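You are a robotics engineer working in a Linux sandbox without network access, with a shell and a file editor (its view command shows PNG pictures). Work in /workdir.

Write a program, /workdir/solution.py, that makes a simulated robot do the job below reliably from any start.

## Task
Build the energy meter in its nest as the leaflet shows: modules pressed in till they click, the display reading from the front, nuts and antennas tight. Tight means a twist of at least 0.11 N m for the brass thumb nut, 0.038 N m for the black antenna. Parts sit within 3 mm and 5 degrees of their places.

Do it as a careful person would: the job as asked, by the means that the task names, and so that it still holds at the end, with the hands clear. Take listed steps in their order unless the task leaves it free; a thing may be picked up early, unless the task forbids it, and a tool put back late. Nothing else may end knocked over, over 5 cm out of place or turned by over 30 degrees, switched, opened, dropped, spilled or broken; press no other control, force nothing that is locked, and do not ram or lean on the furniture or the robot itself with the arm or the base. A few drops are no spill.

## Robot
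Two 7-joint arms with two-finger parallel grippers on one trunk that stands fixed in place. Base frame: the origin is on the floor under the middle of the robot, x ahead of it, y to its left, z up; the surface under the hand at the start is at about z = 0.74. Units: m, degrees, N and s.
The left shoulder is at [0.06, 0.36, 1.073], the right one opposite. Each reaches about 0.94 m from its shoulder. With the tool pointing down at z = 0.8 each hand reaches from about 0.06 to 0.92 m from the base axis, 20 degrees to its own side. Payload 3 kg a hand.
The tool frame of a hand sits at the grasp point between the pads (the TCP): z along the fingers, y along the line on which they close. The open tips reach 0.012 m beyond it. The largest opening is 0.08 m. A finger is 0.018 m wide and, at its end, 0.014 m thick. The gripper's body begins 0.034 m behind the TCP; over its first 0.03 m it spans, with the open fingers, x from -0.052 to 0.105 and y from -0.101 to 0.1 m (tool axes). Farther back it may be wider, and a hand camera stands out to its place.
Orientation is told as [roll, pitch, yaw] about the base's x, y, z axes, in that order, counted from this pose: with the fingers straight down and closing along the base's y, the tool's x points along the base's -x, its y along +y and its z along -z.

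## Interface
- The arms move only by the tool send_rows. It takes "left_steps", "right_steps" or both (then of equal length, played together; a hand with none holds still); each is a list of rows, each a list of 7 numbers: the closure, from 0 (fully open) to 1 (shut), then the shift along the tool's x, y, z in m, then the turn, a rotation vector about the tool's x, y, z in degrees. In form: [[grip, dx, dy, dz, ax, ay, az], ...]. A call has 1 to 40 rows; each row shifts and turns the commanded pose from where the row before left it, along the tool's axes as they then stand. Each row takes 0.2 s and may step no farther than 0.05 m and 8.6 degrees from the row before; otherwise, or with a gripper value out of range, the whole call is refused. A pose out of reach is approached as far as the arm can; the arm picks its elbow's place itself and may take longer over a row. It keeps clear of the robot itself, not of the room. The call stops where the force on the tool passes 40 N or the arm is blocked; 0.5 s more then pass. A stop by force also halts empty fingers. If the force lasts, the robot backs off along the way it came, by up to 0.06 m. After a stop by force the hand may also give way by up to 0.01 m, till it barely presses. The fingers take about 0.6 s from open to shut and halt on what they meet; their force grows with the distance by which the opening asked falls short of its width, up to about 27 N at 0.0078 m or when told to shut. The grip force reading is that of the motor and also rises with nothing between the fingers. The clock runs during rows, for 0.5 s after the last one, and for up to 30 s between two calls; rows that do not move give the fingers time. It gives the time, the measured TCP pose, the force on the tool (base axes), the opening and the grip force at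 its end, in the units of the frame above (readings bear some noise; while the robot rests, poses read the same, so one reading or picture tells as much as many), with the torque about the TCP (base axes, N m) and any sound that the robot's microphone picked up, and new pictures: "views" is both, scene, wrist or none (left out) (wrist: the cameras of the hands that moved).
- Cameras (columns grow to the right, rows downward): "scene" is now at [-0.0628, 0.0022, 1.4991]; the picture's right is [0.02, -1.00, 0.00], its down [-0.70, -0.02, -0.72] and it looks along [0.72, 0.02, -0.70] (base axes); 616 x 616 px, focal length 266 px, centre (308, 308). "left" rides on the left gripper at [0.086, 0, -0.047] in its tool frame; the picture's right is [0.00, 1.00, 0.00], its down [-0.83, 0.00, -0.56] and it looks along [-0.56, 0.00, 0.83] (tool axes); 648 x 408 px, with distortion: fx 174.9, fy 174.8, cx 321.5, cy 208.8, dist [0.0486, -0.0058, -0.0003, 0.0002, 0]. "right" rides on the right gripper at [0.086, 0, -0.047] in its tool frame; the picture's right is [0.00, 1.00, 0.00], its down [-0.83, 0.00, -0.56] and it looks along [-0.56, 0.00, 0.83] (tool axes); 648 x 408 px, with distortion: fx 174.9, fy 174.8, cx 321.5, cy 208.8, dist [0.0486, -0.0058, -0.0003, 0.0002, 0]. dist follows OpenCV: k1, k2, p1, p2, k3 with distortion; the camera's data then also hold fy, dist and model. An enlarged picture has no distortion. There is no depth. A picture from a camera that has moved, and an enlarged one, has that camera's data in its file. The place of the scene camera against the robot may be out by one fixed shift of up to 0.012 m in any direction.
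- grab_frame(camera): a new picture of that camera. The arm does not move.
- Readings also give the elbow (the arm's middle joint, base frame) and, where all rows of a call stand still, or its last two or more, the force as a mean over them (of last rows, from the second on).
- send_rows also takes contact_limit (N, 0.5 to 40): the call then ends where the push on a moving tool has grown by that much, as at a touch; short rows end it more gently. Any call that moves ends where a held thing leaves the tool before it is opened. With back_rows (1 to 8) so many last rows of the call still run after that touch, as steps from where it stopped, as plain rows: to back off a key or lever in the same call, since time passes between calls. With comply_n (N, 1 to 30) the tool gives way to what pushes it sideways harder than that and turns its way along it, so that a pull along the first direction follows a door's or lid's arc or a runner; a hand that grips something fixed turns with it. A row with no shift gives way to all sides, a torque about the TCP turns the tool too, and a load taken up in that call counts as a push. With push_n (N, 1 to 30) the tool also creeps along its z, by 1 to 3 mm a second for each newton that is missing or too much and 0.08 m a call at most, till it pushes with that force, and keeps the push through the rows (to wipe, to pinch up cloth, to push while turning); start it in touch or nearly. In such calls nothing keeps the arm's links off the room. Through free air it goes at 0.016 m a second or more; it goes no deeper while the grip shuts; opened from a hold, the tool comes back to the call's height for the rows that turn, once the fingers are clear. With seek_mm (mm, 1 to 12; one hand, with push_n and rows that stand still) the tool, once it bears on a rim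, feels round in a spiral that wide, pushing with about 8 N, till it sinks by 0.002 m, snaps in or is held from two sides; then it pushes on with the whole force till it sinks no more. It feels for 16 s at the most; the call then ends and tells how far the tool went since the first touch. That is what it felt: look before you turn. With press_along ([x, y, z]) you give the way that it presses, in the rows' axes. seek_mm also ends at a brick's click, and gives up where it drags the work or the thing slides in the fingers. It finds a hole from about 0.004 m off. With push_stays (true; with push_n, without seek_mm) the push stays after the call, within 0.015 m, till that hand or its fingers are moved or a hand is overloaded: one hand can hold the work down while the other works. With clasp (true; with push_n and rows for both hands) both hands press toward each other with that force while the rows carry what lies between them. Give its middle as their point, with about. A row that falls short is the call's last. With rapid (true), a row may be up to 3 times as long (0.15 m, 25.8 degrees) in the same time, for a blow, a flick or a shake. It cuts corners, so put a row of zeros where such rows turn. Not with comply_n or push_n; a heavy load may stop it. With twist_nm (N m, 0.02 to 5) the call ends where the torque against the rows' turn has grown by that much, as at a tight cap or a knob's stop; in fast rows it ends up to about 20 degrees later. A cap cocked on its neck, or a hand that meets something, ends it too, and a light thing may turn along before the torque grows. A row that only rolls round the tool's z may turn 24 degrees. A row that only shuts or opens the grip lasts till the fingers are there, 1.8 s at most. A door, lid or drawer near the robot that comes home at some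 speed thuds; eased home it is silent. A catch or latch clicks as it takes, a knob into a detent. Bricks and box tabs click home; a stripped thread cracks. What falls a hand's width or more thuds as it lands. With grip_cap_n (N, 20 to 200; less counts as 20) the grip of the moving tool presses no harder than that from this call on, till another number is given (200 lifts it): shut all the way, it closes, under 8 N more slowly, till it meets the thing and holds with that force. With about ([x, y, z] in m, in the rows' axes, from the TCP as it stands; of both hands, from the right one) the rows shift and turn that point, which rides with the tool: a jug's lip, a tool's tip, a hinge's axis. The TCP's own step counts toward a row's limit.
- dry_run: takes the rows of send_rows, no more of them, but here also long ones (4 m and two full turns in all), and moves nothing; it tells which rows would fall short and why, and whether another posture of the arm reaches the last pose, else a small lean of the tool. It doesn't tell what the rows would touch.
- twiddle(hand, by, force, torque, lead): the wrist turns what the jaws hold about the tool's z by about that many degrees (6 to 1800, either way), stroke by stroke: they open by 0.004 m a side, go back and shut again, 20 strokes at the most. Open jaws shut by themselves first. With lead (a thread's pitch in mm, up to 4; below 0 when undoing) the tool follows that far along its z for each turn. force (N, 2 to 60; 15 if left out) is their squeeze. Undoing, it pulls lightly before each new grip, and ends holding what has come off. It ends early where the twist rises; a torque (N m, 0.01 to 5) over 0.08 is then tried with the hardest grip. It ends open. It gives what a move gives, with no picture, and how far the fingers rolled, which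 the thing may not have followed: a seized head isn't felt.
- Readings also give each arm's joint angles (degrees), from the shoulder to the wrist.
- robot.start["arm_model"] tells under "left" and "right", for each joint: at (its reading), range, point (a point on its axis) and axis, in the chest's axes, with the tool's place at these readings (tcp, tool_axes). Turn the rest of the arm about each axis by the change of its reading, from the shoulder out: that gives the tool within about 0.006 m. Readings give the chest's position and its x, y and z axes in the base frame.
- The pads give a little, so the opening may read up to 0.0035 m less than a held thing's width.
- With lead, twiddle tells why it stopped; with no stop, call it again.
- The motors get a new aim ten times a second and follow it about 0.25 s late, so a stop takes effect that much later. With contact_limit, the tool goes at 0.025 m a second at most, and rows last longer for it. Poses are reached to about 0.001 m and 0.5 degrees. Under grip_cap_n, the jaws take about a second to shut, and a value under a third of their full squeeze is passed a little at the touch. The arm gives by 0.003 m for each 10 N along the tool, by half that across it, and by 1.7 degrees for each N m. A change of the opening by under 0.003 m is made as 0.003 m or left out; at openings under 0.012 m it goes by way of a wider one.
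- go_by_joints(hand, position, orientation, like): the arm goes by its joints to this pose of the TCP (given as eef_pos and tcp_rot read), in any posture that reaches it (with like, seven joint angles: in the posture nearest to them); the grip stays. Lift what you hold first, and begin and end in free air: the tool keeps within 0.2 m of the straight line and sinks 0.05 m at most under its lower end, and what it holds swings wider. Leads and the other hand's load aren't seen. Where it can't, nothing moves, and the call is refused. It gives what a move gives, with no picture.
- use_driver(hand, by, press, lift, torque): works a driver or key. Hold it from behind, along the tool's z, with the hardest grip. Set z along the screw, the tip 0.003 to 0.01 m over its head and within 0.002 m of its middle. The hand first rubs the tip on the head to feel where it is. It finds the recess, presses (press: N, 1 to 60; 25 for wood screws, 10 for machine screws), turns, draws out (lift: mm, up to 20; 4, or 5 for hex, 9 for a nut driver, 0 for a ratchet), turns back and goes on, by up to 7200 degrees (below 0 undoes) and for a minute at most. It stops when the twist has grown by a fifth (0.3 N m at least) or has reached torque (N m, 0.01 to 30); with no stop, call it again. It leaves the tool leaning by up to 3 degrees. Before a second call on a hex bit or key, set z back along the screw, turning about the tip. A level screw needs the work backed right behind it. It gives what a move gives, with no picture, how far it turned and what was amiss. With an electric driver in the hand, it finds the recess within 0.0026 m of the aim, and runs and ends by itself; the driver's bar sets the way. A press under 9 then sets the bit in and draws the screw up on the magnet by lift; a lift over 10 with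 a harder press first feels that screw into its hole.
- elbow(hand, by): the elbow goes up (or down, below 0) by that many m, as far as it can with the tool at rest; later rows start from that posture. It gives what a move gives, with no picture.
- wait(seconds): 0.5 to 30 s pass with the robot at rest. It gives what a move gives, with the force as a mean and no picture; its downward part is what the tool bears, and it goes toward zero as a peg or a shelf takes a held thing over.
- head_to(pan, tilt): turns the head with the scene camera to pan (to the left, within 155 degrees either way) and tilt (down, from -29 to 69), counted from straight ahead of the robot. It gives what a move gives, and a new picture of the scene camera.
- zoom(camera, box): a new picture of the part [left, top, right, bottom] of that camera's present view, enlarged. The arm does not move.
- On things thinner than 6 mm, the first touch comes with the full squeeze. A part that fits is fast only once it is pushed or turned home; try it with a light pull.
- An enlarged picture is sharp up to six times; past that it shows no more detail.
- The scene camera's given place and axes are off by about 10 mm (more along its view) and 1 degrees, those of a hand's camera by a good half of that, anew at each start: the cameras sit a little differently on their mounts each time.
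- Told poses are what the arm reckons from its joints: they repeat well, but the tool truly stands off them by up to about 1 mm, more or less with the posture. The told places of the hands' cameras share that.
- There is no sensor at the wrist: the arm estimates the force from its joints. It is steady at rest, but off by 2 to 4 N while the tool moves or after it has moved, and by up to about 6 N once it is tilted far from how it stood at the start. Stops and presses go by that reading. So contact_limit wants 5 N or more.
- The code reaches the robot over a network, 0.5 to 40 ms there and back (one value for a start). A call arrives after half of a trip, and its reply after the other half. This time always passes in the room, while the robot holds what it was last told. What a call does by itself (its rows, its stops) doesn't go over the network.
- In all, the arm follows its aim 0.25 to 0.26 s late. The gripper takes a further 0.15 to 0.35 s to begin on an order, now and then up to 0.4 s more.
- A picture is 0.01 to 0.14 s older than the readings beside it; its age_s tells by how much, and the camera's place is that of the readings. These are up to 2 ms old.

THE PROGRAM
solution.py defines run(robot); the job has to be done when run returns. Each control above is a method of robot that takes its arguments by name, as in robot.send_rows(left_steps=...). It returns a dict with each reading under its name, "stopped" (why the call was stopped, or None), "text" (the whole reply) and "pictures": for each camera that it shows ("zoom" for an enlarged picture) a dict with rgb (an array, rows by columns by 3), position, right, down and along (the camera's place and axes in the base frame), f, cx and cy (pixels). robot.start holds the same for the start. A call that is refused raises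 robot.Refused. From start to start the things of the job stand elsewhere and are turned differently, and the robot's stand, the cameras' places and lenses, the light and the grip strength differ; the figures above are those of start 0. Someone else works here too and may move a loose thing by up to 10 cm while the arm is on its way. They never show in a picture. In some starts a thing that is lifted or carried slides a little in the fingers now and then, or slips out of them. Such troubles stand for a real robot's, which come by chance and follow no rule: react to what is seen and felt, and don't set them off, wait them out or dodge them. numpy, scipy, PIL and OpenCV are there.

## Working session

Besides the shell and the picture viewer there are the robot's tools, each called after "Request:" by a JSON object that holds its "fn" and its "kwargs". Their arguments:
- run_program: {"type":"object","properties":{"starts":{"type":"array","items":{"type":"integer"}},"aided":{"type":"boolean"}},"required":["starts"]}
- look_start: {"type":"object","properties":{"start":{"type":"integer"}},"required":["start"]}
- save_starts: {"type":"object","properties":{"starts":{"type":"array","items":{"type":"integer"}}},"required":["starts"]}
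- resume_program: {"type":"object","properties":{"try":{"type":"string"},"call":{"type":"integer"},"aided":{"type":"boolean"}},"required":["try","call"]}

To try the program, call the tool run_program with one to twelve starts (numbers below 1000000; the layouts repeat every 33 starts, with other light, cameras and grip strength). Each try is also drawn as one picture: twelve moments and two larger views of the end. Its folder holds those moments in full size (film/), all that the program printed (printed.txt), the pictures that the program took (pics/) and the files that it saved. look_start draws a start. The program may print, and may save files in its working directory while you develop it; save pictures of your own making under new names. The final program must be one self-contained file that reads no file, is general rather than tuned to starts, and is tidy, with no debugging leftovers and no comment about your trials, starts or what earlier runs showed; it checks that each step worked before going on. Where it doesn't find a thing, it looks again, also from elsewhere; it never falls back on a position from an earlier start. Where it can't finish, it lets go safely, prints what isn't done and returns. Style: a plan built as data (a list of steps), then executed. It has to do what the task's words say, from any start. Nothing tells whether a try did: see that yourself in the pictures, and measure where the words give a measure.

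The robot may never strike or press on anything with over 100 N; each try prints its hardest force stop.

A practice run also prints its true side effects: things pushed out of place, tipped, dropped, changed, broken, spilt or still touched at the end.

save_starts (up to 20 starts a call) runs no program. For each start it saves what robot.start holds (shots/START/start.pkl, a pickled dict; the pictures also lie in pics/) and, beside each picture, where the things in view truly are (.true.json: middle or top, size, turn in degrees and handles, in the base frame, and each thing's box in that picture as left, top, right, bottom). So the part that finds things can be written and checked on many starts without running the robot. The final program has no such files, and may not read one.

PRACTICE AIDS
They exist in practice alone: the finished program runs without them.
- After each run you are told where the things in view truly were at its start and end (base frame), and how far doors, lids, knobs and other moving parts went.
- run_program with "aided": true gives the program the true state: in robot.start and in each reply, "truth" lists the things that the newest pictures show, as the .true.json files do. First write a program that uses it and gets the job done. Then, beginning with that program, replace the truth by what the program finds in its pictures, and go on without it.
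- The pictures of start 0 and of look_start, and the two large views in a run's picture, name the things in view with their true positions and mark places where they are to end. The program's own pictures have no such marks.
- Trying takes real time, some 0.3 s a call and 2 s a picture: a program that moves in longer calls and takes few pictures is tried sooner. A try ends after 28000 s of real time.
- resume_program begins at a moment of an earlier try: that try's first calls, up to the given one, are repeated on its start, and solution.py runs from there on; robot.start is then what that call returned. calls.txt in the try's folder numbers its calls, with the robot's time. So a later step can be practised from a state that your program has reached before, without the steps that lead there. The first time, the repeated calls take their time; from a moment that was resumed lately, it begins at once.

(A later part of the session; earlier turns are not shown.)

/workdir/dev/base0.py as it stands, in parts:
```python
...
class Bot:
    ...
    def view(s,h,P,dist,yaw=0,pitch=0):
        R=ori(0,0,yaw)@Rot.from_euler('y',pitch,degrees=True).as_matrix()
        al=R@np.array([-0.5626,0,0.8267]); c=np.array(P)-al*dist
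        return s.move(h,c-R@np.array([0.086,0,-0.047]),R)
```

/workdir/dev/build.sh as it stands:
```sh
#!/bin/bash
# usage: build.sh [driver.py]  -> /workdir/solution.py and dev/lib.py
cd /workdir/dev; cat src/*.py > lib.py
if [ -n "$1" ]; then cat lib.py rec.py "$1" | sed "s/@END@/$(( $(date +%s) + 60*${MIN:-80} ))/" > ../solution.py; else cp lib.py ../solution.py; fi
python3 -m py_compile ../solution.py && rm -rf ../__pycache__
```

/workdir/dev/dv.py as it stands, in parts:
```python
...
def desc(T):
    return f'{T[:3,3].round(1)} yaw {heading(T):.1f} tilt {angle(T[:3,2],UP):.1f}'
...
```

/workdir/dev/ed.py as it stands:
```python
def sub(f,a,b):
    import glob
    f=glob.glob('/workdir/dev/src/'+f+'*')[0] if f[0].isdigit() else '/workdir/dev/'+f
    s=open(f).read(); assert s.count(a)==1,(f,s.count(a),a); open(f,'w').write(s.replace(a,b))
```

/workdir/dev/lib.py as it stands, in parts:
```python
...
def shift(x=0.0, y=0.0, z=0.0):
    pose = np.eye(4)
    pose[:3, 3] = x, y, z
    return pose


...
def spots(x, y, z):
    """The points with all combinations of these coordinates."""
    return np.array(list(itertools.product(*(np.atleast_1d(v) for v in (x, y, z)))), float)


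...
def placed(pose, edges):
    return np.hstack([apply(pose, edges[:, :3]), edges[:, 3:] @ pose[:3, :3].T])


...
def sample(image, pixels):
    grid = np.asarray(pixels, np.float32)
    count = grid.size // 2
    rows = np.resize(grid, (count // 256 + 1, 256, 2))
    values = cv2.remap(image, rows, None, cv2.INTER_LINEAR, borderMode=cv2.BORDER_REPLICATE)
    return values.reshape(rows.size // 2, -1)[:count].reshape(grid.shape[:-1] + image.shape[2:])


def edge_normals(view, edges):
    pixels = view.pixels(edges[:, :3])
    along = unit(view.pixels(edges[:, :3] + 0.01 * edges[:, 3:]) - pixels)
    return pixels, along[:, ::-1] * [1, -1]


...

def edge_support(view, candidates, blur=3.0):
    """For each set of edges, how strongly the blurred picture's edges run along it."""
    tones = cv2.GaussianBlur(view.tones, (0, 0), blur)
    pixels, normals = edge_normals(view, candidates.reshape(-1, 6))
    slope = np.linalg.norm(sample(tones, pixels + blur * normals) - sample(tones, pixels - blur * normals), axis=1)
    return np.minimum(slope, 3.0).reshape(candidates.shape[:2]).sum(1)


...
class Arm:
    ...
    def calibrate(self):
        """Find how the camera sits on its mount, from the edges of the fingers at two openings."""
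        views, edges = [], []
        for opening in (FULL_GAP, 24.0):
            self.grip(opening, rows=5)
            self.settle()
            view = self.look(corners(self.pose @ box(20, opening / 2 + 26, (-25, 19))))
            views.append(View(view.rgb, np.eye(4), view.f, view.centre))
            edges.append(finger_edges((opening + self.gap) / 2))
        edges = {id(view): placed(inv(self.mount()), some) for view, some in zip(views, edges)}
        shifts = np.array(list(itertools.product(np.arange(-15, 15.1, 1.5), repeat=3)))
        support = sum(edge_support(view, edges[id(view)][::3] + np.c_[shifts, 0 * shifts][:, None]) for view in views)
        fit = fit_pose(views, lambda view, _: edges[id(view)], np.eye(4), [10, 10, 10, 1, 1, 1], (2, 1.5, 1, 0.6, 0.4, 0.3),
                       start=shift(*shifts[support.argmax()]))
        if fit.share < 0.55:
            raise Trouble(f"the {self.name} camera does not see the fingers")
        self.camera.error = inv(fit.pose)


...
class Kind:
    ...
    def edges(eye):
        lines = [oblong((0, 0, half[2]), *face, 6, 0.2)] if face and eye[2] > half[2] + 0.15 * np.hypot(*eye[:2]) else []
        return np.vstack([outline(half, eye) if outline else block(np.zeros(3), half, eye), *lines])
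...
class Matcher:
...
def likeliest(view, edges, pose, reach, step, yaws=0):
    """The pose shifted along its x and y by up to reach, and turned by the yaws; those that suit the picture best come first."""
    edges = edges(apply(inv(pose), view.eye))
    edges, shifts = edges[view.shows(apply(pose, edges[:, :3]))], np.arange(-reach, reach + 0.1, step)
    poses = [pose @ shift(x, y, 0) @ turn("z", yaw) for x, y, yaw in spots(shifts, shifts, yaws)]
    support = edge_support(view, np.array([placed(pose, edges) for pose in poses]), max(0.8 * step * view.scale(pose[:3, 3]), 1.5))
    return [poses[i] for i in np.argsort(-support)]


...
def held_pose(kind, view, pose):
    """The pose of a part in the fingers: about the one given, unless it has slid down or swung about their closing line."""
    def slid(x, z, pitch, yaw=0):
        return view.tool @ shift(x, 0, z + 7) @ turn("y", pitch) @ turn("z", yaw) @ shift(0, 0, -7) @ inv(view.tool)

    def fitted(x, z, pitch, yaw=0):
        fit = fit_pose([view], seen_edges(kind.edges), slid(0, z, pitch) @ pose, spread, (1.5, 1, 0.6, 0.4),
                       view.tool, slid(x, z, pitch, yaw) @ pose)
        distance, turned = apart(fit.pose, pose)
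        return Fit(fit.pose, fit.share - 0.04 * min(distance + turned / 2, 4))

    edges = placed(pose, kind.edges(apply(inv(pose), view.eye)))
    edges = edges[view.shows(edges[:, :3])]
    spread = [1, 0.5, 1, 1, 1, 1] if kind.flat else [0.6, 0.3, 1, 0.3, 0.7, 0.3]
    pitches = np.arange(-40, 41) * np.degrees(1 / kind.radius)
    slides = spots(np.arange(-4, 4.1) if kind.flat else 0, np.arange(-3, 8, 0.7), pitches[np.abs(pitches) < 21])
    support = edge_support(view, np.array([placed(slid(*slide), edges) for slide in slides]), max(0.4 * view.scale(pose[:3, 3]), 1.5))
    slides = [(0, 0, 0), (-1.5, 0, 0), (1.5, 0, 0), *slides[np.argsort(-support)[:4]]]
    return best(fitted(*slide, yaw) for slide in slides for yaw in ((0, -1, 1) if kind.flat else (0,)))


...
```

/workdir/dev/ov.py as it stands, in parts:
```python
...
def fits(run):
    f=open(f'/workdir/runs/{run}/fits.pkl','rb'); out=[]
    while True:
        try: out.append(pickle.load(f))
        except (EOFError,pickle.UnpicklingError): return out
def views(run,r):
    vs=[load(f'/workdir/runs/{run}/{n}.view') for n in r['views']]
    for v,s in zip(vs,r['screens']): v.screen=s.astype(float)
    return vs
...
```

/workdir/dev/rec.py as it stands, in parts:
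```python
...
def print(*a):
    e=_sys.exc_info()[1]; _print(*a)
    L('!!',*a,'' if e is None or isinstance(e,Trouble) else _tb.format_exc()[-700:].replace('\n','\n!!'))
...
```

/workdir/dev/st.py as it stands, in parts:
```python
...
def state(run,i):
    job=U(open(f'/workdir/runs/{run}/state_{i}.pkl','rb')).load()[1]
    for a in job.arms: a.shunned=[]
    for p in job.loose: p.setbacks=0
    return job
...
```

```bash
cd /workdir/dev; cat > /tmp/e.py <<'E'
from ed import sub
sub('20','''def edge_support(view, candidates, blur=3.0):
    """For each set of edges, how strongly the blurred picture's edges run along it."""
    tones = cv2.GaussianBlur(view.tones, (0, 0), blur)
    pixels, normals = edge_normals(view, candidates.reshape(-1, 6))
    slope = np.linalg.norm(sample(tones, pixels + blur * normals) - sample(tones, pixels - blur * normals), axis=1)
    return np.minimum(slope, 3.0).reshape(candidates.shape[:2]).sum(1)
''','''def edge_support(view, edges, poses, blur=3.0):
    """For each of the poses, how strongly the blurred picture's edges run along the edges if they are placed so."""
    tones, out = cv2.GaussianBlur(view.tones, (0, 0), blur), []
    for some in np.array_split(poses, len(poses) // 100 + 1):
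        pixels, normals = edge_normals(view, np.vstack([placed(pose, edges) for pose in some]))
        slope = np.linalg.norm(sample(tones, pixels + blur * normals) - sample(tones, pixels - blur * normals), axis=1)
        out.append(np.minimum(slope, 3.0).reshape(len(some), -1).sum(1))
    return np.concatenate(out)
''')
sub('30','''        shifts = np.array(list(itertools.product(np.arange(-15, 15.1, 1.5), repeat=3)))
        support = sum(edge_support(view, edges[id(view)][::3] + np.c_[shifts, 0 * shifts][:, None]) for view in views)
''','''        shifts = [shift(*by) for by in spots(*3 * [np.arange(-15, 15.1, 1.5)])]
        support = sum(edge_support(view, edges[id(view)][::3], shifts) for view in views)
''')
sub('30','start=shift(*shifts[support.argmax()]))','start=shifts[support.argmax()])')
sub('50','edge_support(view, np.array([placed(pose, edges) for pose in poses]), max(','edge_support(view, edges, poses, max(')
sub('50','edge_support(view, np.array([placed(slid(*slide), edges) for slide in slides]), max(','edge_support(view, edges, [slid(*slide) for slide in slides], max(')
E
./p /tmp/e.py; ./build.sh; cat t_survey.py
cat > t_prof.py <<'E'
import cProfile,pstats,resource,time
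from ov import *
from st import state
run=sys.argv[1]; job=state(run,1); r=[r for r in fits(run) if r['tag']=='detect'][0]; v=views(run,r)[0]; print(v.rgb.shape)
job.overview=lambda:v
pr=cProfile.Profile(); t=time.time(); pr.runcall(job.survey); print(time.time()-t,resource.getrusage(0).ru_maxrss//1024)
pstats.Stats(pr).sort_stats('cumtime').print_stats(25)
for p in job.loose: print(p.kind.name,desc(p.pose))
E
./p t_prof.py 022_start8 | cut -c1-150
```

```text
from dv import *
import time
def prep(st):
    R=f'../runs/008_start{st}/'; N=pickle.load(open(R+'nest.pkl','rb')); B=shift(N[0],N[1],740)
    vs=[load(R+f'scene{i}.view') for i in range(5)]+[load(R+'scene_all.view')]
    m=mosaic(vs[::-1]); 
    f=fit_pose(vs[-1:],seen_edges(bench_edges),B,[30,30,15,1,1,1],(25,15,8,4))
    f=fit_pose([m],seen_edges(bench_edges),B,[30,30,15,1,1,1],(4,3,2,1,1),start=f.pose)
    m.pose=B@inv(f.pose)@m.pose
    m=replace(m,rgb=m.rgb*(MAT_COLOUR/np.median(sample(m.rgb,m.pixels(apply(B,spots(np.arange(-110,120,10),np.arange(-330,330,10),8)))),0)).astype(np.float32))
    return m,B,pickle.load(open(R+'truth.pkl','rb'))

if __name__=='__main__':
  ims=[]
  for st in (0,8):
    m,B,truth=prep(st); im=bgr(m)
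    t=time.time(); P=blobs(m,B[2,3]+16); print(len(P),time.time()-t); dots(m,im,P,(0,0,255),r=3)
    known=np.concatenate([B@FIXTURES[2:],B@shift(0,20 if st else -20,0)@LEAFLET_ON_BENCH@LEAFLET,B@NEST_ON_BENCH@NEST.solid[:1]])
    for kind,n in ((POWER,1),(LOGIC,1),(COVER,1),(TRANSFORMER,3),(NUT,4),(ANTENNA,2),(SUPPLY,1),(DISPLAY,1),(RADIO,1),(SPACER,4)):
        t=time.time(); res=detect(kind,m,B,P,known); print(kind.name,'%.1fs'%(time.time()-t))
        for i,f in enumerate(res[:n+2]):
            print('   %.2f'%f.share,desc(f.pose))
            if i<n: drawn(m,kind,f.pose,im); known=np.concatenate([known,f.pose@kind.solid])
    ims.append(im)
  mont(ims,1,rot=False,scale=0.8)
(1245, 1924, 3)
48.413679361343384 214
         28401829 function calls (27950293 primitive calls) in 48.412 seconds

   Ordered by: cumulative time
   List reduced from 267 to 25 due to restriction <25>

   ncalls  tottime  percall  cumtime  percall filename:lineno(function)
        1    0.001    0.001   48.414   48.414 /workdir/dev/lib.py:1520(survey)
       10    0.055    0.006   48.313    4.831 /workdir/dev/lib.py:1018(detect)
      844    0.158    0.000   40.409    0.048 /workdir/dev/lib.py:971(level)
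     2758    0.004    0.000   39.439    0.014 /workdir/dev/lib.py:990(best)
455213/5381    0.146    0.000   39.436    0.007 {built-in method builtins.max}
    58796    1.213    0.000   39.335    0.001 /workdir/dev/lib.py:958(match)
   139617    4.897    0.000   12.378    0.000 /workdir/dev/lib.py:954(gather)
    34359    0.147    0.000   11.553    0.000 /workdir/dev/lib.py:803(edges)
    32294    3.146    0.000    9.652    0.000 /workdir/dev/lib.py:209(block)
   617295    4.675    0.000    9.007    0.000 /workdir/dev/lib.py:161(line)
     1311    0.014    0.000    6.732    0.005 /workdir/dev/lib.py:941(__init__)
   975892    2.023    0.000    5.989    0.000 /workdir/dev/lib.py:59(unit)
     1311    0.171    0.000    5.566    0.004 /workdir/dev/lib.py:313(aimed_at)
  1321201    5.260    0.000    5.260    0.000 {method 'reduce' of 'numpy.ufunc' objects}
     7909    4.069    0.001    4.069    0.001 {GaussianBlur}
   139621    0.079    0.000    3.719    0.000 {method 'mean' of 'numpy.ndarray' objects}
     3902    0.043    0.000    2.809    0.001 /workdir/dev/lib.py:740(board_edges)
   258524    2.640    0.000    2.750    0.000 /workdir/dev/lib.py:292(pixels)
    37000    0.250    0.000    2.738    0.000 /workdir/dev/lib.py:192(oblong)
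      847    0.034    0.000    2.623    0.003 /workdir/dev/lib.py:949(windows)
      847    0.827    0.001    2.525    0.003 /workdir/dev/lib.py:282(edge_maps)
     1829    0.006    0.000    2.253    0.001 /workdir/dev/lib.py:749(power_edges)


power board [739.2 275.  749.1] yaw -91.4 tilt 0.0
logic board [633.9 326.2 760.4] yaw 93.3 tilt 8.5
cover [554.6  67.5 765.5] yaw -89.4 tilt 3.0
transformer [ 450.9 -278.1  746.5] yaw 75.0 tilt 90.0
transformer [ 597.6 -247.2  754.5] yaw 125.0 tilt 90.0
transformer [803.5 -85.3 749. ] yaw 150.0 tilt 0.0
thumb nut [ 561.9 -270.9  754. ] yaw 0.0 tilt 0.0
thumb nut [ 561.1 -167.3  754. ] yaw 0.0 tilt 0.0
thumb nut [ 561.6 -218.5  754. ] yaw 0.0 tilt 0.0
thumb nut [568.7 -97.  754. ] yaw 0.0 tilt 0.0
antenna [743.9  13.1 785.5] yaw 0.0 tilt 0.0
antenna [742.8  69.6 785.5] yaw 0.0 tilt 0.0
supply module [ 742.2 -123.4  755.5] yaw 89.5 tilt 0.0
display [ 679.4 -143.9  754. ] yaw 89.5 tilt 0.0
radio module [ 680.  -214.5  753.7] yaw 92.0 tilt 0.0
spacer [ 692.3 -275.6  759.5] yaw 0.0 tilt 0.0
spacer [ 788.  -271.8  751.5] yaw 0.0 tilt 0.0
spacer [ 632.4 -326.8  751.5] yaw 0.0 tilt 0.0
spacer [ 766.6 -319.9  745.5] yaw -96.9 tilt 90.0
```

Request:
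{"fn": "run_program", "kwargs": {"starts": [0,2,3,9,13,12,1,4,5,6,7,10], "aided": true}}

```text
start 0: the program ran to its end; ended at 2018 s after 1715 calls; force stops 0; side effects: none; picture: runs/023_start0/film.png
truly, at the start (base frame, m): green power board middle [0.735, 0.22, 0.765], turned -90.0 degrees; purple logic board middle [0.599, 0.212, 0.76], turned 33.0 degrees; white meter cover middle [0.505, 0.0, 0.753], turned 59.0 degrees; cream spacer middle [0.473, -0.211, 0.752], turned -94.0 degrees; cream spacer middle [0.835, -0.285, 0.752], turned 55.0 degrees; cream spacer middle [0.674, -0.352, 0.76], turned -150.0 degrees; cream spacer middle [0.714, -0.331, 0.76], turned -146.0 degrees; black supply module middle [0.747, -0.175, 0.756], turned -90.0 degrees; blue transformer middle [0.781, 0.034, 0.755], turned 16.0 degrees; blue transformer middle [0.545, -0.375, 0.749], turned -119.0 degrees; blue transformer middle [0.635, -0.286, 0.755], turned 115.0 degrees; display module middle [0.674, -0.176, 0.754], turned -54.0 degrees; brown radio module middle [0.68, -0.265, 0.754], turned -90.0 degrees; brass thumb nut middle [0.56, -0.165, 0.754], turned -90.0 degrees; brass thumb nut middle [0.56, -0.217, 0.754], turned -90.0 degrees; brass thumb nut middle [0.56, -0.269, 0.754], turned -90.0 degrees
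truly, at the end (base frame, m): green power board middle [0.735, 0.22, 0.765], turned -90.0 degrees; purple logic board middle [0.599, 0.212, 0.76], turned 33.0 degrees; white meter cover middle [0.505, 0.001, 0.753], turned 58.0 degrees; cream spacer middle [0.473, -0.211, 0.752], turned -94.0 degrees; cream spacer middle [0.835, -0.285, 0.752], turned 55.0 degrees; cream spacer middle [0.674, -0.352, 0.76], turned -150.0 degrees; cream spacer middle [0.714, -0.331, 0.76], turned -146.0 degrees; black supply module middle [0.747, -0.175, 0.756], turned -90.0 degrees; blue transformer middle [0.781, 0.034, 0.755], turned 16.0 degrees; blue transformer middle [0.545, -0.375, 0.749], turned -119.0 degrees; blue transformer middle [0.635, -0.286, 0.755], turned 113.0 degrees; display module middle [0.674, -0.176, 0.754], turned -54.0 degrees; brown radio module middle [0.68, -0.265, 0.754], turned -90.0 degrees; brass thumb nut middle [0.318, -0.191, 0.746], turned 97.0 degrees; brass thumb nut middle [0.327, 0.11, 0.748], turned -91.0 degrees; brass thumb nut middle [0.506, -0.086, 0.748], turned 173.0 degrees
pose it thumb nut: the thumb nut sits askew in the fingers
cycle thumb nut: the left arm was stopped: stopped in row 5 (left hand): the held thing left the tool; the commanded pose is now the measured one
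cycle thumb nut: the thumb nut has been moved
cycle thumb nut: the thumb nut has been moved
cycle thumb nut: the dropped part was not found
cycle thumb nut: the thumb nut has been moved
cycle thumb nut: the thumb nut has been moved
cycle thumb nut: the thumb nut has been moved
cycle thumb nut: the thumb nut has been moved
cycle thumb nut: the dropped part was not found
cycle thumb nut: the fingers do not get down to the thumb nut
cycle thumb nut: the fingers do not get down to the thumb nut
cycle thumb nut: the fingers do not get down to the thumb nut
cycle thumb nut: the left arm was stopped: stopped in row 24 (left hand): the held thing left the tool; the commanded pose is now the measured one
cycle thumb nut: the left arm was stopped: stopped in row 5 (left hand): the held thing left the tool; the commanded pose is now the measured one

start 2: the program ran to its end; ended at 1919 s after 1773 calls; force stops 0; side effects: none; picture: runs/023_start2/film.png
truly, at the start (base frame, m): green power board middle [0.785, 0.22, 0.765], turned -90.0 degrees; purple logic board middle [0.604, 0.245, 0.754], turned -32.0 degrees; white meter cover middle [0.544, 0.042, 0.753], turned 46.0 degrees; cream spacer middle [0.429, -0.258, 0.752], turned 32.0 degrees; cream spacer middle [0.716, -0.301, 0.76], turned -115.0 degrees; cream spacer middle [0.654, -0.176, 0.76], turned 89.0 degrees; cream spacer middle [0.862, -0.291, 0.752], turned 99.0 degrees; black supply module middle [0.797, -0.175, 0.756], turned -90.0 degrees; blue transformer middle [0.65, -0.308, 0.755], turned -56.0 degrees; blue transformer middle [0.622, -0.375, 0.747], turned -49.0 degrees; blue transformer middle [0.684, -0.353, 0.755], turned -96.0 degrees; display module middle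 [0.73, -0.195, 0.754], turned -90.0 degrees; brown radio module middle [0.747, -0.257, 0.754], turned 115.0 degrees; brass thumb nut middle [0.61, -0.165, 0.754], turned -90.0 degrees; brass thumb nut middle [0.61, -0.217, 0.754], turned -90.0 degrees; brass thumb nut middle [0.61, -0.269, 0.754], turned -90.0 degrees
truly, at the end (base frame, m): green power board middle [0.785, 0.22, 0.765], turned -90.0 degrees; purple logic board middle [0.604, 0.245, 0.754], turned -32.0 degrees; white meter cover middle [0.544, 0.042, 0.753], turned 46.0 degrees; cream spacer middle [0.429, -0.258, 0.752], turned 32.0 degrees; cream spacer middle [0.716, -0.301, 0.76], turned -115.0 degrees; cream spacer middle [0.654, -0.176, 0.76], turned 89.0 degrees; cream spacer middle [0.862, -0.291, 0.752], turned 99.0 degrees; black supply module middle [0.797, -0.175, 0.756], turned -90.0 degrees; blue transformer middle [0.65, -0.308, 0.755], turned -54.0 degrees; blue transformer middle [0.622, -0.375, 0.747], turned -49.0 degrees; blue transformer middle [0.684, -0.353, 0.755], turned -95.0 degrees; display module middle [0.73, -0.195, 0.754], turned -90.0 degrees; brown radio module middle [0.747, -0.257, 0.754], turned 115.0 degrees; brass thumb nut middle [0.713, -0.037, 0.763], turned 143.0 degrees; brass thumb nut middle [0.697, -0.077, 0.763], turned -178.0 degrees; brass thumb nut middle [0.689, 0.046, 0.763], turned -125.0 degrees
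cycle thumb nut: the thumb nut is not where it was seen
cycle thumb nut: the dropped part was not found
cycle thumb nut: the thumb nut is not where it was seen
cycle thumb nut: the dropped part was not found
cycle thumb nut: the thumb nut has been moved
cycle thumb nut: the thumb nut has been moved
cycle thumb nut: the thumb nut has been moved
cycle thumb nut: the thumb nut has been moved
cycle thumb nut: the thumb nut has been moved
cycle thumb nut: the thumb nut has been moved
cycle thumb nut: the thumb nut has been moved
cycle thumb nut: the thumb nut has been moved
cycle thumb nut: the thumb nut has been moved
cycle thumb nut: the thumb nut has been moved
cycle thumb nut: the thumb nut has been moved
cycle thumb nut: the thumb nut has been moved
cycle thumb nut: the thumb nut has been moved
cycle thumb nut: the thumb nut has been moved
cycle thumb nut: the thumb nut has been moved
cycle thumb nut: the thumb nut has been moved
cycle thumb nut: the thumb nut has been moved
cycle thumb nut: the thumb nut has been moved
cycle thumb nut: the thumb nut has been moved
cycle thumb nut: the thumb nut has been moved
cycle thumb nut: the thumb nut has been moved
cycle thumb nut: the thumb nut has been moved
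cycle thumb nut: the thumb nut has been moved
cycle thumb nut: the thumb nut has been moved
cycle thumb nut: the thumb nut has been moved

start 3: the program ran to its end; ended at 2026 s after 1712 calls; force stops 0; side effects: em antenna is still touched; picture: runs/023_start3/film.png
truly, at the start (base frame, m): green power board middle [0.736, 0.371, 0.765], turned -93.0 degrees; purple logic board middle [0.647, 0.32, 0.763], turned -90.0 degrees; white meter cover middle [0.515, 0.207, 0.753], turned 139.0 degrees; cream spacer middle [0.835, -0.201, 0.752], turned -120.0 degrees; cream spacer middle [0.396, -0.195, 0.752], turned -133.0 degrees; cream spacer middle [0.817, -0.244, 0.752], turned 87.0 degrees; cream spacer middle [0.65, -0.258, 0.76], turned -71.0 degrees; black supply module middle [0.747, -0.075, 0.756], turned -90.0 degrees; blue transformer middle [0.594, -0.133, 0.755], turned 104.0 degrees; blue transformer middle [0.634, -0.214, 0.755], turned -177.0 degrees; blue transformer middle [0.782, -0.196, 0.755], turned 10.0 degrees; display module middle [0.68, -0.095, 0.754], turned -90.0 degrees; brown radio module middle [0.691, -0.179, 0.754], turned 162.0 degrees; brass thumb nut middle [0.56, -0.065, 0.754], turned -90.0 degrees; brass thumb nut middle [0.56, -0.117, 0.754], turned -90.0 degrees; brass thumb nut middle [0.56, -0.169, 0.754], turned -90.0 degrees
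truly, at the end (base frame, m): green power board middle [0.736, 0.371, 0.765], turned -93.0 degrees; purple logic board middle [0.647, 0.32, 0.763], turned -90.0 degrees; white meter cover middle [0.515, 0.207, 0.753], turned 139.0 degrees; cream spacer middle [0.835, -0.201, 0.752], turned -120.0 degrees; cream spacer middle [0.396, -0.195, 0.752], turned -133.0 degrees; cream spacer middle [0.817, -0.244, 0.752], turned 87.0 degrees; cream spacer middle [0.65, -0.258, 0.76], turned -71.0 degrees; black supply module middle [0.747, -0.075, 0.756], turned -90.0 degrees; blue transformer middle [0.594, -0.133, 0.755], turned 106.0 degrees; blue transformer middle [0.634, -0.214, 0.755], turned -177.0 degrees; blue transformer middle [0.782, -0.196, 0.755], turned 10.0 degrees; display module middle [0.68, -0.095, 0.754], turned -90.0 degrees; brown radio module middle [0.691, -0.179, 0.754], turned 162.0 degrees; brass thumb nut middle [0.56, -0.065, 0.754], turned -90.0 degrees; brass thumb nut middle [0.56, -0.117, 0.754], turned -90.0 degrees; brass thumb nut middle [0.56, -0.169, 0.754], turned -90.0 degrees
cycle antenna: the dropped part was not found
cycle antenna: the antenna sits askew in the fingers
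cycle antenna: the antenna sits askew in the fingers

start 9: the program ran to its end; ended at 2021 s after 1836 calls; force stops 0; side effects: none; picture: runs/023_start9/film.png
truly, at the start (base frame, m): green power board middle [0.714, 0.286, 0.765], turned 54.0 degrees; purple logic board middle [0.538, 0.3, 0.754], turned -84.0 degrees; white meter cover middle [0.505, 0.064, 0.753], turned 83.0 degrees; cream spacer middle [0.903, -0.19, 0.752], turned 146.0 degrees; cream spacer middle [0.763, -0.322, 0.746], turned -1.0 degrees; cream spacer middle [0.867, -0.286, 0.752], turned 125.0 degrees; cream spacer middle [0.764, -0.234, 0.76], turned 2.0 degrees; black supply module middle [0.747, -0.125, 0.756], turned -90.0 degrees; blue transformer middle [0.861, -0.169, 0.747], turned -154.0 degrees; blue transformer middle [0.495, -0.244, 0.747], turned -32.0 degrees; blue transformer middle [0.678, -0.254, 0.755], turned 114.0 degrees; display module middle [0.68, -0.145, 0.754], turned -90.0 degrees; brown radio module middle [0.68, -0.215, 0.754], turned -90.0 degrees; brass thumb nut middle [0.543, -0.108, 0.754], turned 56.0 degrees; brass thumb nut middle [0.56, -0.167, 0.754], turned -90.0 degrees; brass thumb nut middle [0.56, -0.219, 0.754], turned -90.0 degrees
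truly, at the end (base frame, m): green power board middle [0.693, 0.182, 0.755], turned -30.0 degrees; purple logic board middle [0.568, 0.136, 0.754], turned -85.0 degrees; white meter cover middle [0.563, 0.077, 0.769], turned -103.0 degrees; cream spacer middle [0.903, -0.19, 0.752], turned 146.0 degrees; cream spacer middle [0.763, -0.322, 0.746], turned -1.0 degrees; cream spacer middle [0.867, -0.286, 0.752], turned 125.0 degrees; cream spacer middle [0.764, -0.234, 0.76], turned 2.0 degrees; black supply module middle [0.747, -0.125, 0.756], turned -90.0 degrees; blue transformer middle [0.861, -0.169, 0.747], turned -154.0 degrees; blue transformer middle [0.495, -0.244, 0.747], turned -32.0 degrees; blue transformer middle [0.678, -0.254, 0.755], turned 115.0 degrees; display module middle [0.68, -0.145, 0.754], turned -90.0 degrees; brown radio module middle [0.68, -0.215, 0.754], turned -90.0 degrees; brass thumb nut middle [0.543, -0.108, 0.754], turned 56.0 degrees; brass thumb nut middle [0.56, -0.167, 0.754], turned -90.0 degrees; brass thumb nut middle [0.56, -0.219, 0.754], turned -90.0 degrees
een
cycle logic board: no logic board is to be seen
cycle logic board: no logic board is to be seen
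cycle logic board: no logic board is to be seen
cycle logic board: no logic board is to be seen
cycle logic board: no logic board is to be seen
cycle logic board: no logic board is to be seen
cycle logic board: no logic board is to be seen
cycle logic board: no logic board is to be seen
cycle logic board: no logic board is to be seen
cycle logic board: no logic board is to be seen
cycle logic board: no logic board is to be seen
cycle logic board: no logic board is to be seen
cycle power board: no power board is to be seen
cycle power board: no power board is to be seen
cycle power board: no power board is to be seen
cycle power board: no power board is to be seen
cycle power board: no power board is to be seen
cycle power board: no power board is to be seen
cycle power board: no power board is to be seen
cycle power board: no power board is to be seen
cycle power board: no power board is to be seen
cycle power board: no power board is to be seen
cycle power board: no power board is to be seen
cycle power board: no power board is to be seen
cycle power board: no power board is to be seen
cycle power board: no power board is to be seen
cycle power board: no power board is to be seen
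cycle power board: no power board is to be seen
cycle power board: no power board is to be seen
cycle power board: no power board is to be seen
cycle power board: no power board is to be seen
cycle power board: no power board is to be seen
cycle logic board: no logic board is to be seen
cycle logic board: no logic board is to be seen
cycle logic board: no logic board is to be seen
cycle logic board: no logic board is to be seen
cycle logic board: no logic board is to be seen
cycle logic board: no logic board is to be seen
cycle logic board: no logic board is to be seen
cycle logic board: no logic board is to be seen
cycle logic board: no logic board is to be seen
cycle logic board: no logic board is to be seen
cycle logic board: no logic board is to be seen
cycle logic board: no logic board is to be seen
cycle logic board: no logic board is to be seen
cycle logic board: no logic board is to be seen
cycle logic board: no logic board is to be seen
cycle logic board: no logic board is to be seen
cycle logic board: no logic board is to be seen
cycle logic board: no logic board is to be seen
cycle logic board: no logic board is to be seen
cycle logic board: no logic board is to be seen

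start 13: the program ran to its end; ended at 2025 s after 1727 calls; force stops 0; side effects: none; picture: runs/023_start13/film.png
truly, at the start (base frame, m): green power board middle [0.739, 0.19, 0.765], turned -154.0 degrees; purple logic board middle [0.56, 0.178, 0.752], turned 94.0 degrees; white meter cover middle [0.537, -0.045, 0.753], turned 152.0 degrees; cream spacer middle [0.715, -0.393, 0.76], turned 125.0 degrees; cream spacer middle [0.432, -0.311, 0.752], turned -32.0 degrees; cream spacer middle [0.805, -0.422, 0.746], turned 0.0 degrees; cream spacer middle [0.821, -0.371, 0.76], turned -66.0 degrees; black supply module middle [0.797, -0.225, 0.756], turned -90.0 degrees; blue transformer middle [0.8, -0.143, 0.755], turned -77.0 degrees; blue transformer middle [0.938, -0.277, 0.747], turned 43.0 degrees; blue transformer middle [0.848, -0.314, 0.75], turned -14.0 degrees; display module middle [0.73, -0.245, 0.754], turned -90.0 degrees; brown radio module middle [0.72, -0.306, 0.754], turned 85.0 degrees; brass thumb nut middle [0.61, -0.215, 0.754], turned -90.0 degrees; brass thumb nut middle [0.61, -0.267, 0.754], turned -90.0 degrees; brass thumb nut middle [0.61, -0.319, 0.754], turned -90.0 degrees
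truly, at the end (base frame, m): green power board middle [0.739, 0.19, 0.765], turned -154.0 degrees; purple logic board middle [0.562, 0.177, 0.752], turned 96.0 degrees; white meter cover middle [0.537, -0.044, 0.753], turned 152.0 degrees; cream spacer middle [0.715, -0.393, 0.76], turned 125.0 degrees; cream spacer middle [0.474, 0.087, 0.766], turned 14.0 degrees; cream spacer middle [0.587, -0.115, 0.76], turned -96.0 degrees; cream spacer middle [0.821, -0.371, 0.76], turned -66.0 degrees; black supply module middle [0.797, -0.225, 0.756], turned -90.0 degrees; blue transformer middle [0.8, -0.143, 0.755], turned -78.0 degrees; blue transformer middle [0.848, -0.314, 0.75], turned -14.0 degrees; display module middle [0.73, -0.245, 0.754], turned -90.0 degrees; brown radio module middle [0.72, -0.306, 0.754], turned 85.0 degrees; brass thumb nut middle [0.61, -0.215, 0.754], turned -90.0 degrees; brass thumb nut middle [0.61, -0.267, 0.754], turned -90.0 degrees; brass thumb nut middle [0.61, -0.319, 0.754], turned -90.0 degrees; brass thumb nut middle [0.61, -0.371, 0.754], turned -90.0 degrees
cycle spacer: the fingers do not get down to the spacer
cycle spacer: the spacer is not where it was seen
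cycle spacer: the fingers do not get down to the spacer
cycle spacer: no hand gets at the spacer
cycle spacer: the spacer has been moved
cycle spacer: the spacer sits askew in the fingers
cycle spacer: the spacer is not where it was seen
cycle spacer: the spacer has been moved
cycle spacer: the fingers do not get down to the spacer
cycle spacer: the spacer is not where it was seen
cycle spacer: the spacer is not where it was seen

start 12: the program ran to its end; ended at 1964 s after 1381 calls; force stops 0; side effects: none; picture: runs/023_start12/film.png
truly, at the start (base frame, m): green power board middle [0.785, 0.22, 0.765], turned -90.0 degrees; purple logic board middle [0.541, 0.26, 0.751], turned -111.0 degrees; white meter cover middle [0.562, 0.106, 0.753], turned 3.0 degrees; cream spacer middle [0.512, -0.333, 0.752], turned 9.0 degrees; cream spacer middle [0.793, -0.091, 0.76], turned -146.0 degrees; cream spacer middle [0.855, -0.147, 0.752], turned 72.0 degrees; cream spacer middle [0.782, -0.306, 0.76], turned -85.0 degrees; black supply module middle [0.797, -0.175, 0.756], turned -90.0 degrees; blue transformer middle [0.688, -0.256, 0.755], turned -136.0 degrees; blue transformer middle [0.938, -0.316, 0.747], turned -21.0 degrees; blue transformer middle [0.83, -0.324, 0.755], turned 7.0 degrees; display module middle [0.73, -0.195, 0.754], turned -90.0 degrees; brown radio module middle [0.742, -0.254, 0.754], turned 16.0 degrees; brass thumb nut middle [0.61, -0.165, 0.754], turned -90.0 degrees; brass thumb nut middle [0.61, -0.217, 0.754], turned -90.0 degrees; brass thumb nut middle [0.61, -0.269, 0.754], turned -90.0 degrees
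truly, at the end (base frame, m): green power board middle [0.785, 0.22, 0.765], turned -90.0 degrees; purple logic board middle [0.541, 0.26, 0.751], turned -111.0 degrees; white meter cover middle [0.562, 0.106, 0.753], turned 3.0 degrees; cream spacer middle [0.512, -0.333, 0.752], turned 9.0 degrees; cream spacer middle [0.793, -0.091, 0.76], turned -146.0 degrees; cream spacer middle [0.855, -0.147, 0.752], turned 72.0 degrees; cream spacer middle [0.782, -0.306, 0.76], turned -85.0 degrees; black supply module middle [0.503, -0.038, 0.748], turned -3.0 degrees; blue transformer middle [0.688, -0.256, 0.755], turned -139.0 degrees; blue transformer middle [0.938, -0.316, 0.747], turned -21.0 degrees; blue transformer middle [0.83, -0.324, 0.755], turned 7.0 degrees; display module middle [0.351, -0.08, 0.746], turned -53.0 degrees; brown radio module middle [0.539, -0.046, 0.746], turned -25.0 degrees; brass thumb nut middle [0.61, -0.165, 0.754], turned -90.0 degrees; brass thumb nut middle [0.61, -0.217, 0.754], turned -90.0 degrees; brass thumb nut middle [0.61, -0.269, 0.754], turned -90.0 degrees
cycle display: the display has been moved
cycle display: the fingers do not get down to the display
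cycle display: the display has been moved
cycle display: the display has been moved
cycle display: the display has been moved
cycle display: the fingers do not get down to the display
cycle display: the fingers do not get down to the display
cycle display: the fingers do not get down to the display
cycle display: the display is not where it was seen
cycle display: the display is not where it was seen
cycle display: the display has been moved
cycle display: the display has been moved
cycle display: the display has been moved
cycle display: the display has been moved
cycle display: the display is not where it was seen
cycle display: the display is not where it was seen
cycle display: the display has been moved
cycle display: the display has been moved
cycle display: the display has been moved
cycle display: no display is to be seen
cycle display: no display is to be seen
cycle display: no display is to be seen
cycle display: no display is to be seen
cycle display: no display is to be seen
cycle display: no display is to be seen
cycle display: no display is to be seen
cycle display: no display is to be seen
cycle display: no display is to be seen
cycle display: no display is to be seen
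cycle radio module: the fingers do not get down to the radio module
cycle radio module: the fingers do not get down to the radio module
cycle supply module: the fingers do not get down to the supply module

start 1: the program ran to its end; ended at 1072 s after 737 calls; force stops 0; side effects: none; picture: runs/023_start1/film.png
truly, at the start (base frame, m): green power board middle [0.499, 0.175, 0.754], turned -142.0 degrees; purple logic board middle [0.569, 0.392, 0.759], turned -27.0 degrees; white meter cover middle [0.446, 0.001, 0.749], turned 99.0 degrees; cream spacer middle [0.8, 0.104, 0.752], turned 51.0 degrees; cream spacer middle [0.674, -0.17, 0.76], turned 63.0 degrees; cream spacer middle [0.448, -0.11, 0.752], turned -143.0 degrees; cream spacer middle [0.637, -0.057, 0.76], turned -17.0 degrees; black supply module middle [0.747, -0.025, 0.756], turned -90.0 degrees; blue transformer middle [0.771, 0.067, 0.755], turned -98.0 degrees; blue transformer middle [0.754, -0.166, 0.755], turned -105.0 degrees; blue transformer middle [0.855, -0.148, 0.747], turned 61.0 degrees; display module middle [0.678, -0.033, 0.754], turned 81.0 degrees; brown radio module middle [0.68, -0.115, 0.754], turned -90.0 degrees; brass thumb nut middle [0.56, -0.015, 0.754], turned -90.0 degrees; brass thumb nut middle [0.547, -0.052, 0.754], turned 65.0 degrees; brass thumb nut middle [0.56, -0.119, 0.754], turned -90.0 degrees
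truly, at the end (base frame, m): green power board middle [0.645, 0.139, 0.77], turned -90.0 degrees; purple logic board middle [0.646, 0.139, 0.794], turned -90.0 degrees; white meter cover middle [0.646, 0.154, 0.798], turned -90.0 degrees; cream spacer middle [0.666, 0.22, 0.775], turned 97.0 degrees; cream spacer middle [0.666, 0.089, 0.775], turned -128.0 degrees; cream spacer middle [0.624, 0.089, 0.775], turned 98.0 degrees; cream spacer middle [0.624, 0.219, 0.775], turned -105.0 degrees; black supply module middle [0.645, 0.193, 0.772], turned -90.0 degrees; blue transformer middle [0.645, 0.161, 0.773], turned -90.0 degrees; blue transformer middle [0.645, 0.137, 0.773], turned 90.0 degrees; blue transformer middle [0.645, 0.113, 0.773], turned 90.0 degrees; display module middle [0.646, 0.187, 0.796], turned -90.0 degrees; brown radio module middle [0.646, 0.117, 0.796], turned -90.0 degrees; brass thumb nut middle [0.56, -0.015, 0.754], turned -90.0 degrees; brass thumb nut middle [0.547, -0.052, 0.754], turned 65.0 degrees; brass thumb nut middle [0.56, -0.119, 0.754], turned -90.0 degrees
press supply module: the supply module has been moved

start 4: the program ran to its end; ended at 1037 s after 725 calls; force stops 0; side effects: none; picture: runs/023_start4/film.png
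truly, at the start (base frame, m): green power board middle [0.604, 0.259, 0.762], turned -2.0 degrees; purple logic board middle [0.583, 0.338, 0.76], turned 1.0 degrees; white meter cover middle [0.47, 0.156, 0.753], turned -172.0 degrees; cream spacer middle [0.626, -0.25, 0.76], turned -156.0 degrees; cream spacer middle [0.806, -0.098, 0.752], turned -169.0 degrees; cream spacer middle [0.838, -0.164, 0.752], turned -152.0 degrees; cream spacer middle [0.816, -0.213, 0.752], turned -63.0 degrees; black supply module middle [0.726, -0.084, 0.756], turned 176.0 degrees; blue transformer middle [0.734, -0.233, 0.755], turned -107.0 degrees; blue transformer middle [0.612, -0.089, 0.755], turned 61.0 degrees; blue transformer middle [0.877, -0.163, 0.747], turned -9.0 degrees; display module middle [0.68, -0.095, 0.754], turned -90.0 degrees; brown radio module middle [0.68, -0.165, 0.754], turned -90.0 degrees; brass thumb nut middle [0.56, -0.065, 0.754], turned -90.0 degrees; brass thumb nut middle [0.56, -0.117, 0.754], turned -90.0 degrees; brass thumb nut middle [0.56, -0.169, 0.754], turned -90.0 degrees
truly, at the end (base frame, m): green power board middle [0.644, 0.089, 0.77], turned -90.0 degrees; purple logic board middle [0.646, 0.089, 0.794], turned -90.0 degrees; white meter cover middle [0.645, 0.106, 0.798], turned -90.0 degrees; cream spacer middle [0.666, 0.04, 0.775], turned 106.0 degrees; cream spacer middle [0.666, 0.17, 0.775], turned 42.0 degrees; cream spacer middle [0.623, 0.17, 0.775], turned 74.0 degrees; cream spacer middle [0.624, 0.04, 0.775], turned 115.0 degrees; black supply module middle [0.644, 0.143, 0.772], turned -90.0 degrees; blue transformer middle [0.644, 0.087, 0.773], turned 90.0 degrees; blue transformer middle [0.644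, 0.111, 0.773], turned 90.0 degrees; blue transformer middle [0.644, 0.063, 0.773], turned 90.0 degrees; display module middle [0.646, 0.137, 0.796], turned -90.0 degrees; brown radio module middle [0.646, 0.067, 0.796], turned -89.0 degrees; brass thumb nut middle [0.56, -0.065, 0.754], turned -90.0 degrees; brass thumb nut middle [0.56, -0.117, 0.754], turned -90.0 degrees; brass thumb nut middle [0.56, -0.169, 0.754], turned -90.0 degrees

start 5: the program ran to its end; ended at 1221 s after 884 calls; force stops 0; side effects: none; picture: runs/023_start5/film.png
truly, at the start (base frame, m): green power board middle [0.735, 0.27, 0.765], turned -90.0 degrees; purple logic board middle [0.647, 0.27, 0.763], turned -90.0 degrees; white meter cover middle [0.469, 0.239, 0.753], turned 38.0 degrees; cream spacer middle [0.76, -0.044, 0.76], turned -87.0 degrees; cream spacer middle [0.737, -0.214, 0.76], turned -91.0 degrees; cream spacer middle [0.741, -0.171, 0.76], turned 127.0 degrees; cream spacer middle [0.65, -0.238, 0.76], turned -96.0 degrees; black supply module middle [0.748, -0.106, 0.756], turned 9.0 degrees; blue transformer middle [0.797, -0.043, 0.751], turned 0.0 degrees; blue transformer middle [0.872, -0.229, 0.747], turned 85.0 degrees; blue transformer middle [0.8, -0.127, 0.747], turned 172.0 degrees; display module middle [0.68, -0.145, 0.754], turned -90.0 degrees; brown radio module middle [0.68, -0.215, 0.754], turned -90.0 degrees; brass thumb nut middle [0.56, -0.115, 0.754], turned -90.0 degrees; brass thumb nut middle [0.56, -0.167, 0.754], turned -90.0 degrees; brass thumb nut middle [0.56, -0.219, 0.754], turned -90.0 degrees
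truly, at the end (base frame, m): green power board middle [0.646, 0.039, 0.77], turned -90.0 degrees; purple logic board middle [0.644, 0.039, 0.794], turned -90.0 degrees; white meter cover middle [0.646, 0.054, 0.798], turned -90.0 degrees; cream spacer middle [0.666, 0.119, 0.775], turned -58.0 degrees; cream spacer middle [0.666, -0.011, 0.775], turned 73.0 degrees; cream spacer middle [0.625, 0.12, 0.775], turned 22.0 degrees; cream spacer middle [0.624, -0.011, 0.775], turned -67.0 degrees; black supply module middle [0.646, 0.093, 0.772], turned -90.0 degrees; blue transformer middle [0.646, 0.061, 0.773], turned 90.0 degrees; blue transformer middle [0.646, 0.013, 0.773], turned -90.0 degrees; blue transformer middle [0.646, 0.037, 0.773], turned 90.0 degrees; display module middle [0.644, 0.087, 0.796], turned -90.0 degrees; brown radio module middle [0.644, 0.017, 0.796], turned -90.0 degrees; brass thumb nut middle [0.56, -0.115, 0.754], turned -90.0 degrees; brass thumb nut middle [0.56, -0.167, 0.754], turned -90.0 degrees; brass thumb nut middle [0.56, -0.219, 0.754], turned -90.0 degrees
press transformer: the right arm was stopped: stopped in row 28 (right hand): the held thing left the tool; the commanded pose is now the measured one
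press transformer: the right arm was stopped: stopped in row 16 (right hand): the held thing left the tool; the commanded pose is now the measured one
lay spacer: the spacer is not where it was seen
lay cover: the left arm was stopped: stopped in row 5 (left hand): the held thing left the tool; the commanded pose is now the measured one
lay cover: the right arm was stopped: stopped in row 6 (right hand): the held thing left the tool; the commanded pose is now the measured one

start 6: the program ran to its end; ended at 1106 s after 772 calls; force stops 0; side effects: none; picture: runs/023_start6/film.png
truly, at the start (base frame, m): green power board middle [0.573, 0.306, 0.756], turned 47.0 degrees; purple logic board middle [0.785, 0.281, 0.763], turned -115.0 degrees; white meter cover middle [0.563, 0.023, 0.753], turned 113.0 degrees; cream spacer middle [0.505, -0.123, 0.752], turned 164.0 degrees; cream spacer middle [0.438, -0.272, 0.752], turned 174.0 degrees; cream spacer middle [0.846, 0.033, 0.752], turned 38.0 degrees; cream spacer middle [0.867, -0.263, 0.752], turned -29.0 degrees; black supply module middle [0.797, -0.125, 0.756], turned -90.0 degrees; blue transformer middle [0.797, -0.09, 0.755], turned 166.0 degrees; blue transformer middle [0.701, -0.191, 0.755], turned 1.0 degrees; blue transformer middle [0.827, -0.045, 0.755], turned 17.0 degrees; display module middle [0.73, -0.145, 0.754], turned -90.0 degrees; brown radio module middle [0.743, -0.203, 0.754], turned -52.0 degrees; brass thumb nut middle [0.61, -0.115, 0.754], turned -90.0 degrees; brass thumb nut middle [0.63, -0.173, 0.754], turned -171.0 degrees; brass thumb nut middle [0.61, -0.219, 0.754], turned -90.0 degrees
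truly, at the end (base frame, m): green power board middle [0.695, 0.04, 0.77], turned -90.0 degrees; purple logic board middle [0.696, 0.042, 0.794], turned -90.0 degrees; white meter cover middle [0.695, 0.056, 0.798], turned -90.0 degrees; cream spacer middle [0.675, 0.121, 0.775], turned 23.0 degrees; cream spacer middle [0.675, -0.008, 0.775], turned 172.0 degrees; cream spacer middle [0.717, 0.12, 0.775], turned -142.0 degrees; cream spacer middle [0.717, -0.009, 0.775], turned 90.0 degrees; black supply module middle [0.695, 0.094, 0.772], turned -90.0 degrees; blue transformer middle [0.695, 0.038, 0.773], turned -90.0 degrees; blue transformer middle [0.695, 0.014, 0.773], turned 91.0 degrees; blue transformer middle [0.695, 0.062, 0.773], turned 90.0 degrees; display module middle [0.696, 0.09, 0.796], turned -90.0 degrees; brown radio module middle [0.696, 0.02, 0.796], turned -89.0 degrees; brass thumb nut middle [0.61, -0.115, 0.754], turned -90.0 degrees; brass thumb nut middle [0.63, -0.173, 0.754], turned -171.0 degrees; brass thumb nut middle [0.61, -0.219, 0.754], turned -90.0 degrees
lay spacer: the spacer is not where it was seen
lay spacer: the right arm was stopped: stopped in row 16 (right hand): the held thing left the tool; the commanded pose is now the measured one

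start 7: the program ran to its end; ended at 1266 s after 864 calls; force stops 0; side effects: none; picture: runs/023_start7/film.png
truly, at the start (base frame, m): green power board middle [0.69, 0.391, 0.765], turned 94.0 degrees; purple logic board middle [0.532, 0.425, 0.754], turned -54.0 degrees; white meter cover middle [0.447, 0.15, 0.749], turned 107.0 degrees; cream spacer middle [0.813, -0.221, 0.752], turned 69.0 degrees; cream spacer middle [0.417, -0.105, 0.752], turned 68.0 degrees; cream spacer middle [0.416, -0.023, 0.752], turned 77.0 degrees; cream spacer middle [0.781, -0.204, 0.76], turned 143.0 degrees; black supply module middle [0.747, -0.025, 0.756], turned -90.0 degrees; blue transformer middle [0.536, -0.217, 0.753], turned -90.0 degrees; blue transformer middle [0.758, 0.014, 0.755], turned -105.0 degrees; blue transformer middle [0.85, -0.114, 0.747], turned 60.0 degrees; display module middle [0.68, -0.045, 0.754], turned -90.0 degrees; brown radio module middle [0.68, -0.115, 0.754], turned -90.0 degrees; brass thumb nut middle [0.56, -0.015, 0.754], turned -90.0 degrees; brass thumb nut middle [0.574, -0.07, 0.754], turned -72.0 degrees; brass thumb nut middle [0.56, -0.119, 0.754], turned -90.0 degrees
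truly, at the end (base frame, m): green power board middle [0.646, 0.14, 0.77], turned -90.0 degrees; purple logic board middle [0.645, 0.141, 0.794], turned -90.0 degrees; white meter cover middle [0.645, 0.155, 0.798], turned -90.0 degrees; cream spacer middle [0.625, 0.091, 0.775], turned -65.0 degrees; cream spacer middle [0.624, 0.221, 0.775], turned -36.0 degrees; cream spacer middle [0.666, 0.221, 0.775], turned 64.0 degrees; cream spacer middle [0.667, 0.09, 0.775], turned -67.0 degrees; black supply module middle [0.646, 0.194, 0.772], turned -90.0 degrees; blue transformer middle [0.646, 0.114, 0.773], turned -90.0 degrees; blue transformer middle [0.646, 0.162, 0.773], turned -90.0 degrees; blue transformer middle [0.646, 0.138, 0.773], turned 90.0 degrees; display module middle [0.645, 0.189, 0.796], turned -90.0 degrees; brown radio module middle [0.645, 0.119, 0.796], turned -90.0 degrees; brass thumb nut middle [0.56, -0.015, 0.754], turned -90.0 degrees; brass thumb nut middle [0.574, -0.07, 0.754], turned -72.0 degrees; brass thumb nut middle [0.56, -0.119, 0.754], turned -90.0 degrees
press transformer: the transformer has been moved
press transformer: the transformer has been moved
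press transformer: the transformer has been moved
press transformer: no transformer is to be seen

start 10: the program ran to its end; ended at 1206 s after 845 calls; force stops 0; side effects: none; picture: runs/023_start10/film.png
truly, at the start (base frame, m): green power board middle [0.735, 0.27, 0.765], turned -90.0 degrees; purple logic board middle [0.647, 0.27, 0.763], turned -90.0 degrees; white meter cover middle [0.49, 0.065, 0.753], turned -57.0 degrees; cream spacer middle [0.666, -0.298, 0.76], turned 117.0 degrees; cream spacer middle [0.535, -0.302, 0.76], turned -142.0 degrees; cream spacer middle [0.603, -0.29, 0.76], turned -169.0 degrees; cream spacer middle [0.579, -0.32, 0.752], turned -11.0 degrees; black supply module middle [0.747, -0.125, 0.756], turned -90.0 degrees; blue transformer middle [0.904, -0.26, 0.747], turned 45.0 degrees; blue transformer middle [0.8, 0.045, 0.75], turned 35.0 degrees; blue transformer middle [0.805, -0.007, 0.749], turned -4.0 degrees; display module middle [0.666, -0.15, 0.754], turned 35.0 degrees; brown radio module middle [0.68, -0.215, 0.754], turned -90.0 degrees; brass thumb nut middle [0.56, -0.115, 0.754], turned -90.0 degrees; brass thumb nut middle [0.56, -0.167, 0.754], turned -90.0 degrees; brass thumb nut middle [0.56, -0.219, 0.754], turned -90.0 degrees
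truly, at the end (base frame, m): green power board middle [0.645, 0.041, 0.77], turned -90.0 degrees; purple logic board middle [0.644, 0.04, 0.794], turned -90.0 degrees; white meter cover middle [0.645, 0.056, 0.798], turned -90.0 degrees; cream spacer middle [0.623, 0.12, 0.775], turned 10.0 degrees; cream spacer middle [0.666, -0.01, 0.775], turned 170.0 degrees; cream spacer middle [0.666, 0.121, 0.775], turned 129.0 degrees; cream spacer middle [0.624, -0.01, 0.775], turned -57.0 degrees; black supply module middle [0.645, 0.095, 0.772], turned -90.0 degrees; blue transformer middle [0.646, 0.015, 0.773], turned 90.0 degrees; blue transformer middle [0.645, 0.039, 0.773], turned -90.0 degrees; blue transformer middle [0.645, 0.063, 0.773], turned -90.0 degrees; display module middle [0.644, 0.088, 0.796], turned -90.0 degrees; brown radio module middle [0.644, 0.018, 0.796], turned -90.0 degrees; brass thumb nut middle [0.56, -0.115, 0.754], turned -90.0 degrees; brass thumb nut middle [0.56, -0.167, 0.754], turned -90.0 degrees; brass thumb nut middle [0.56, -0.219, 0.754], turned -90.0 degrees
press transformer: the transformer is not where it was seen
press transformer: no hand gets at the transformer
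press transformer: no hand gets at the transformer
press transformer: no hand gets at the transformer
```

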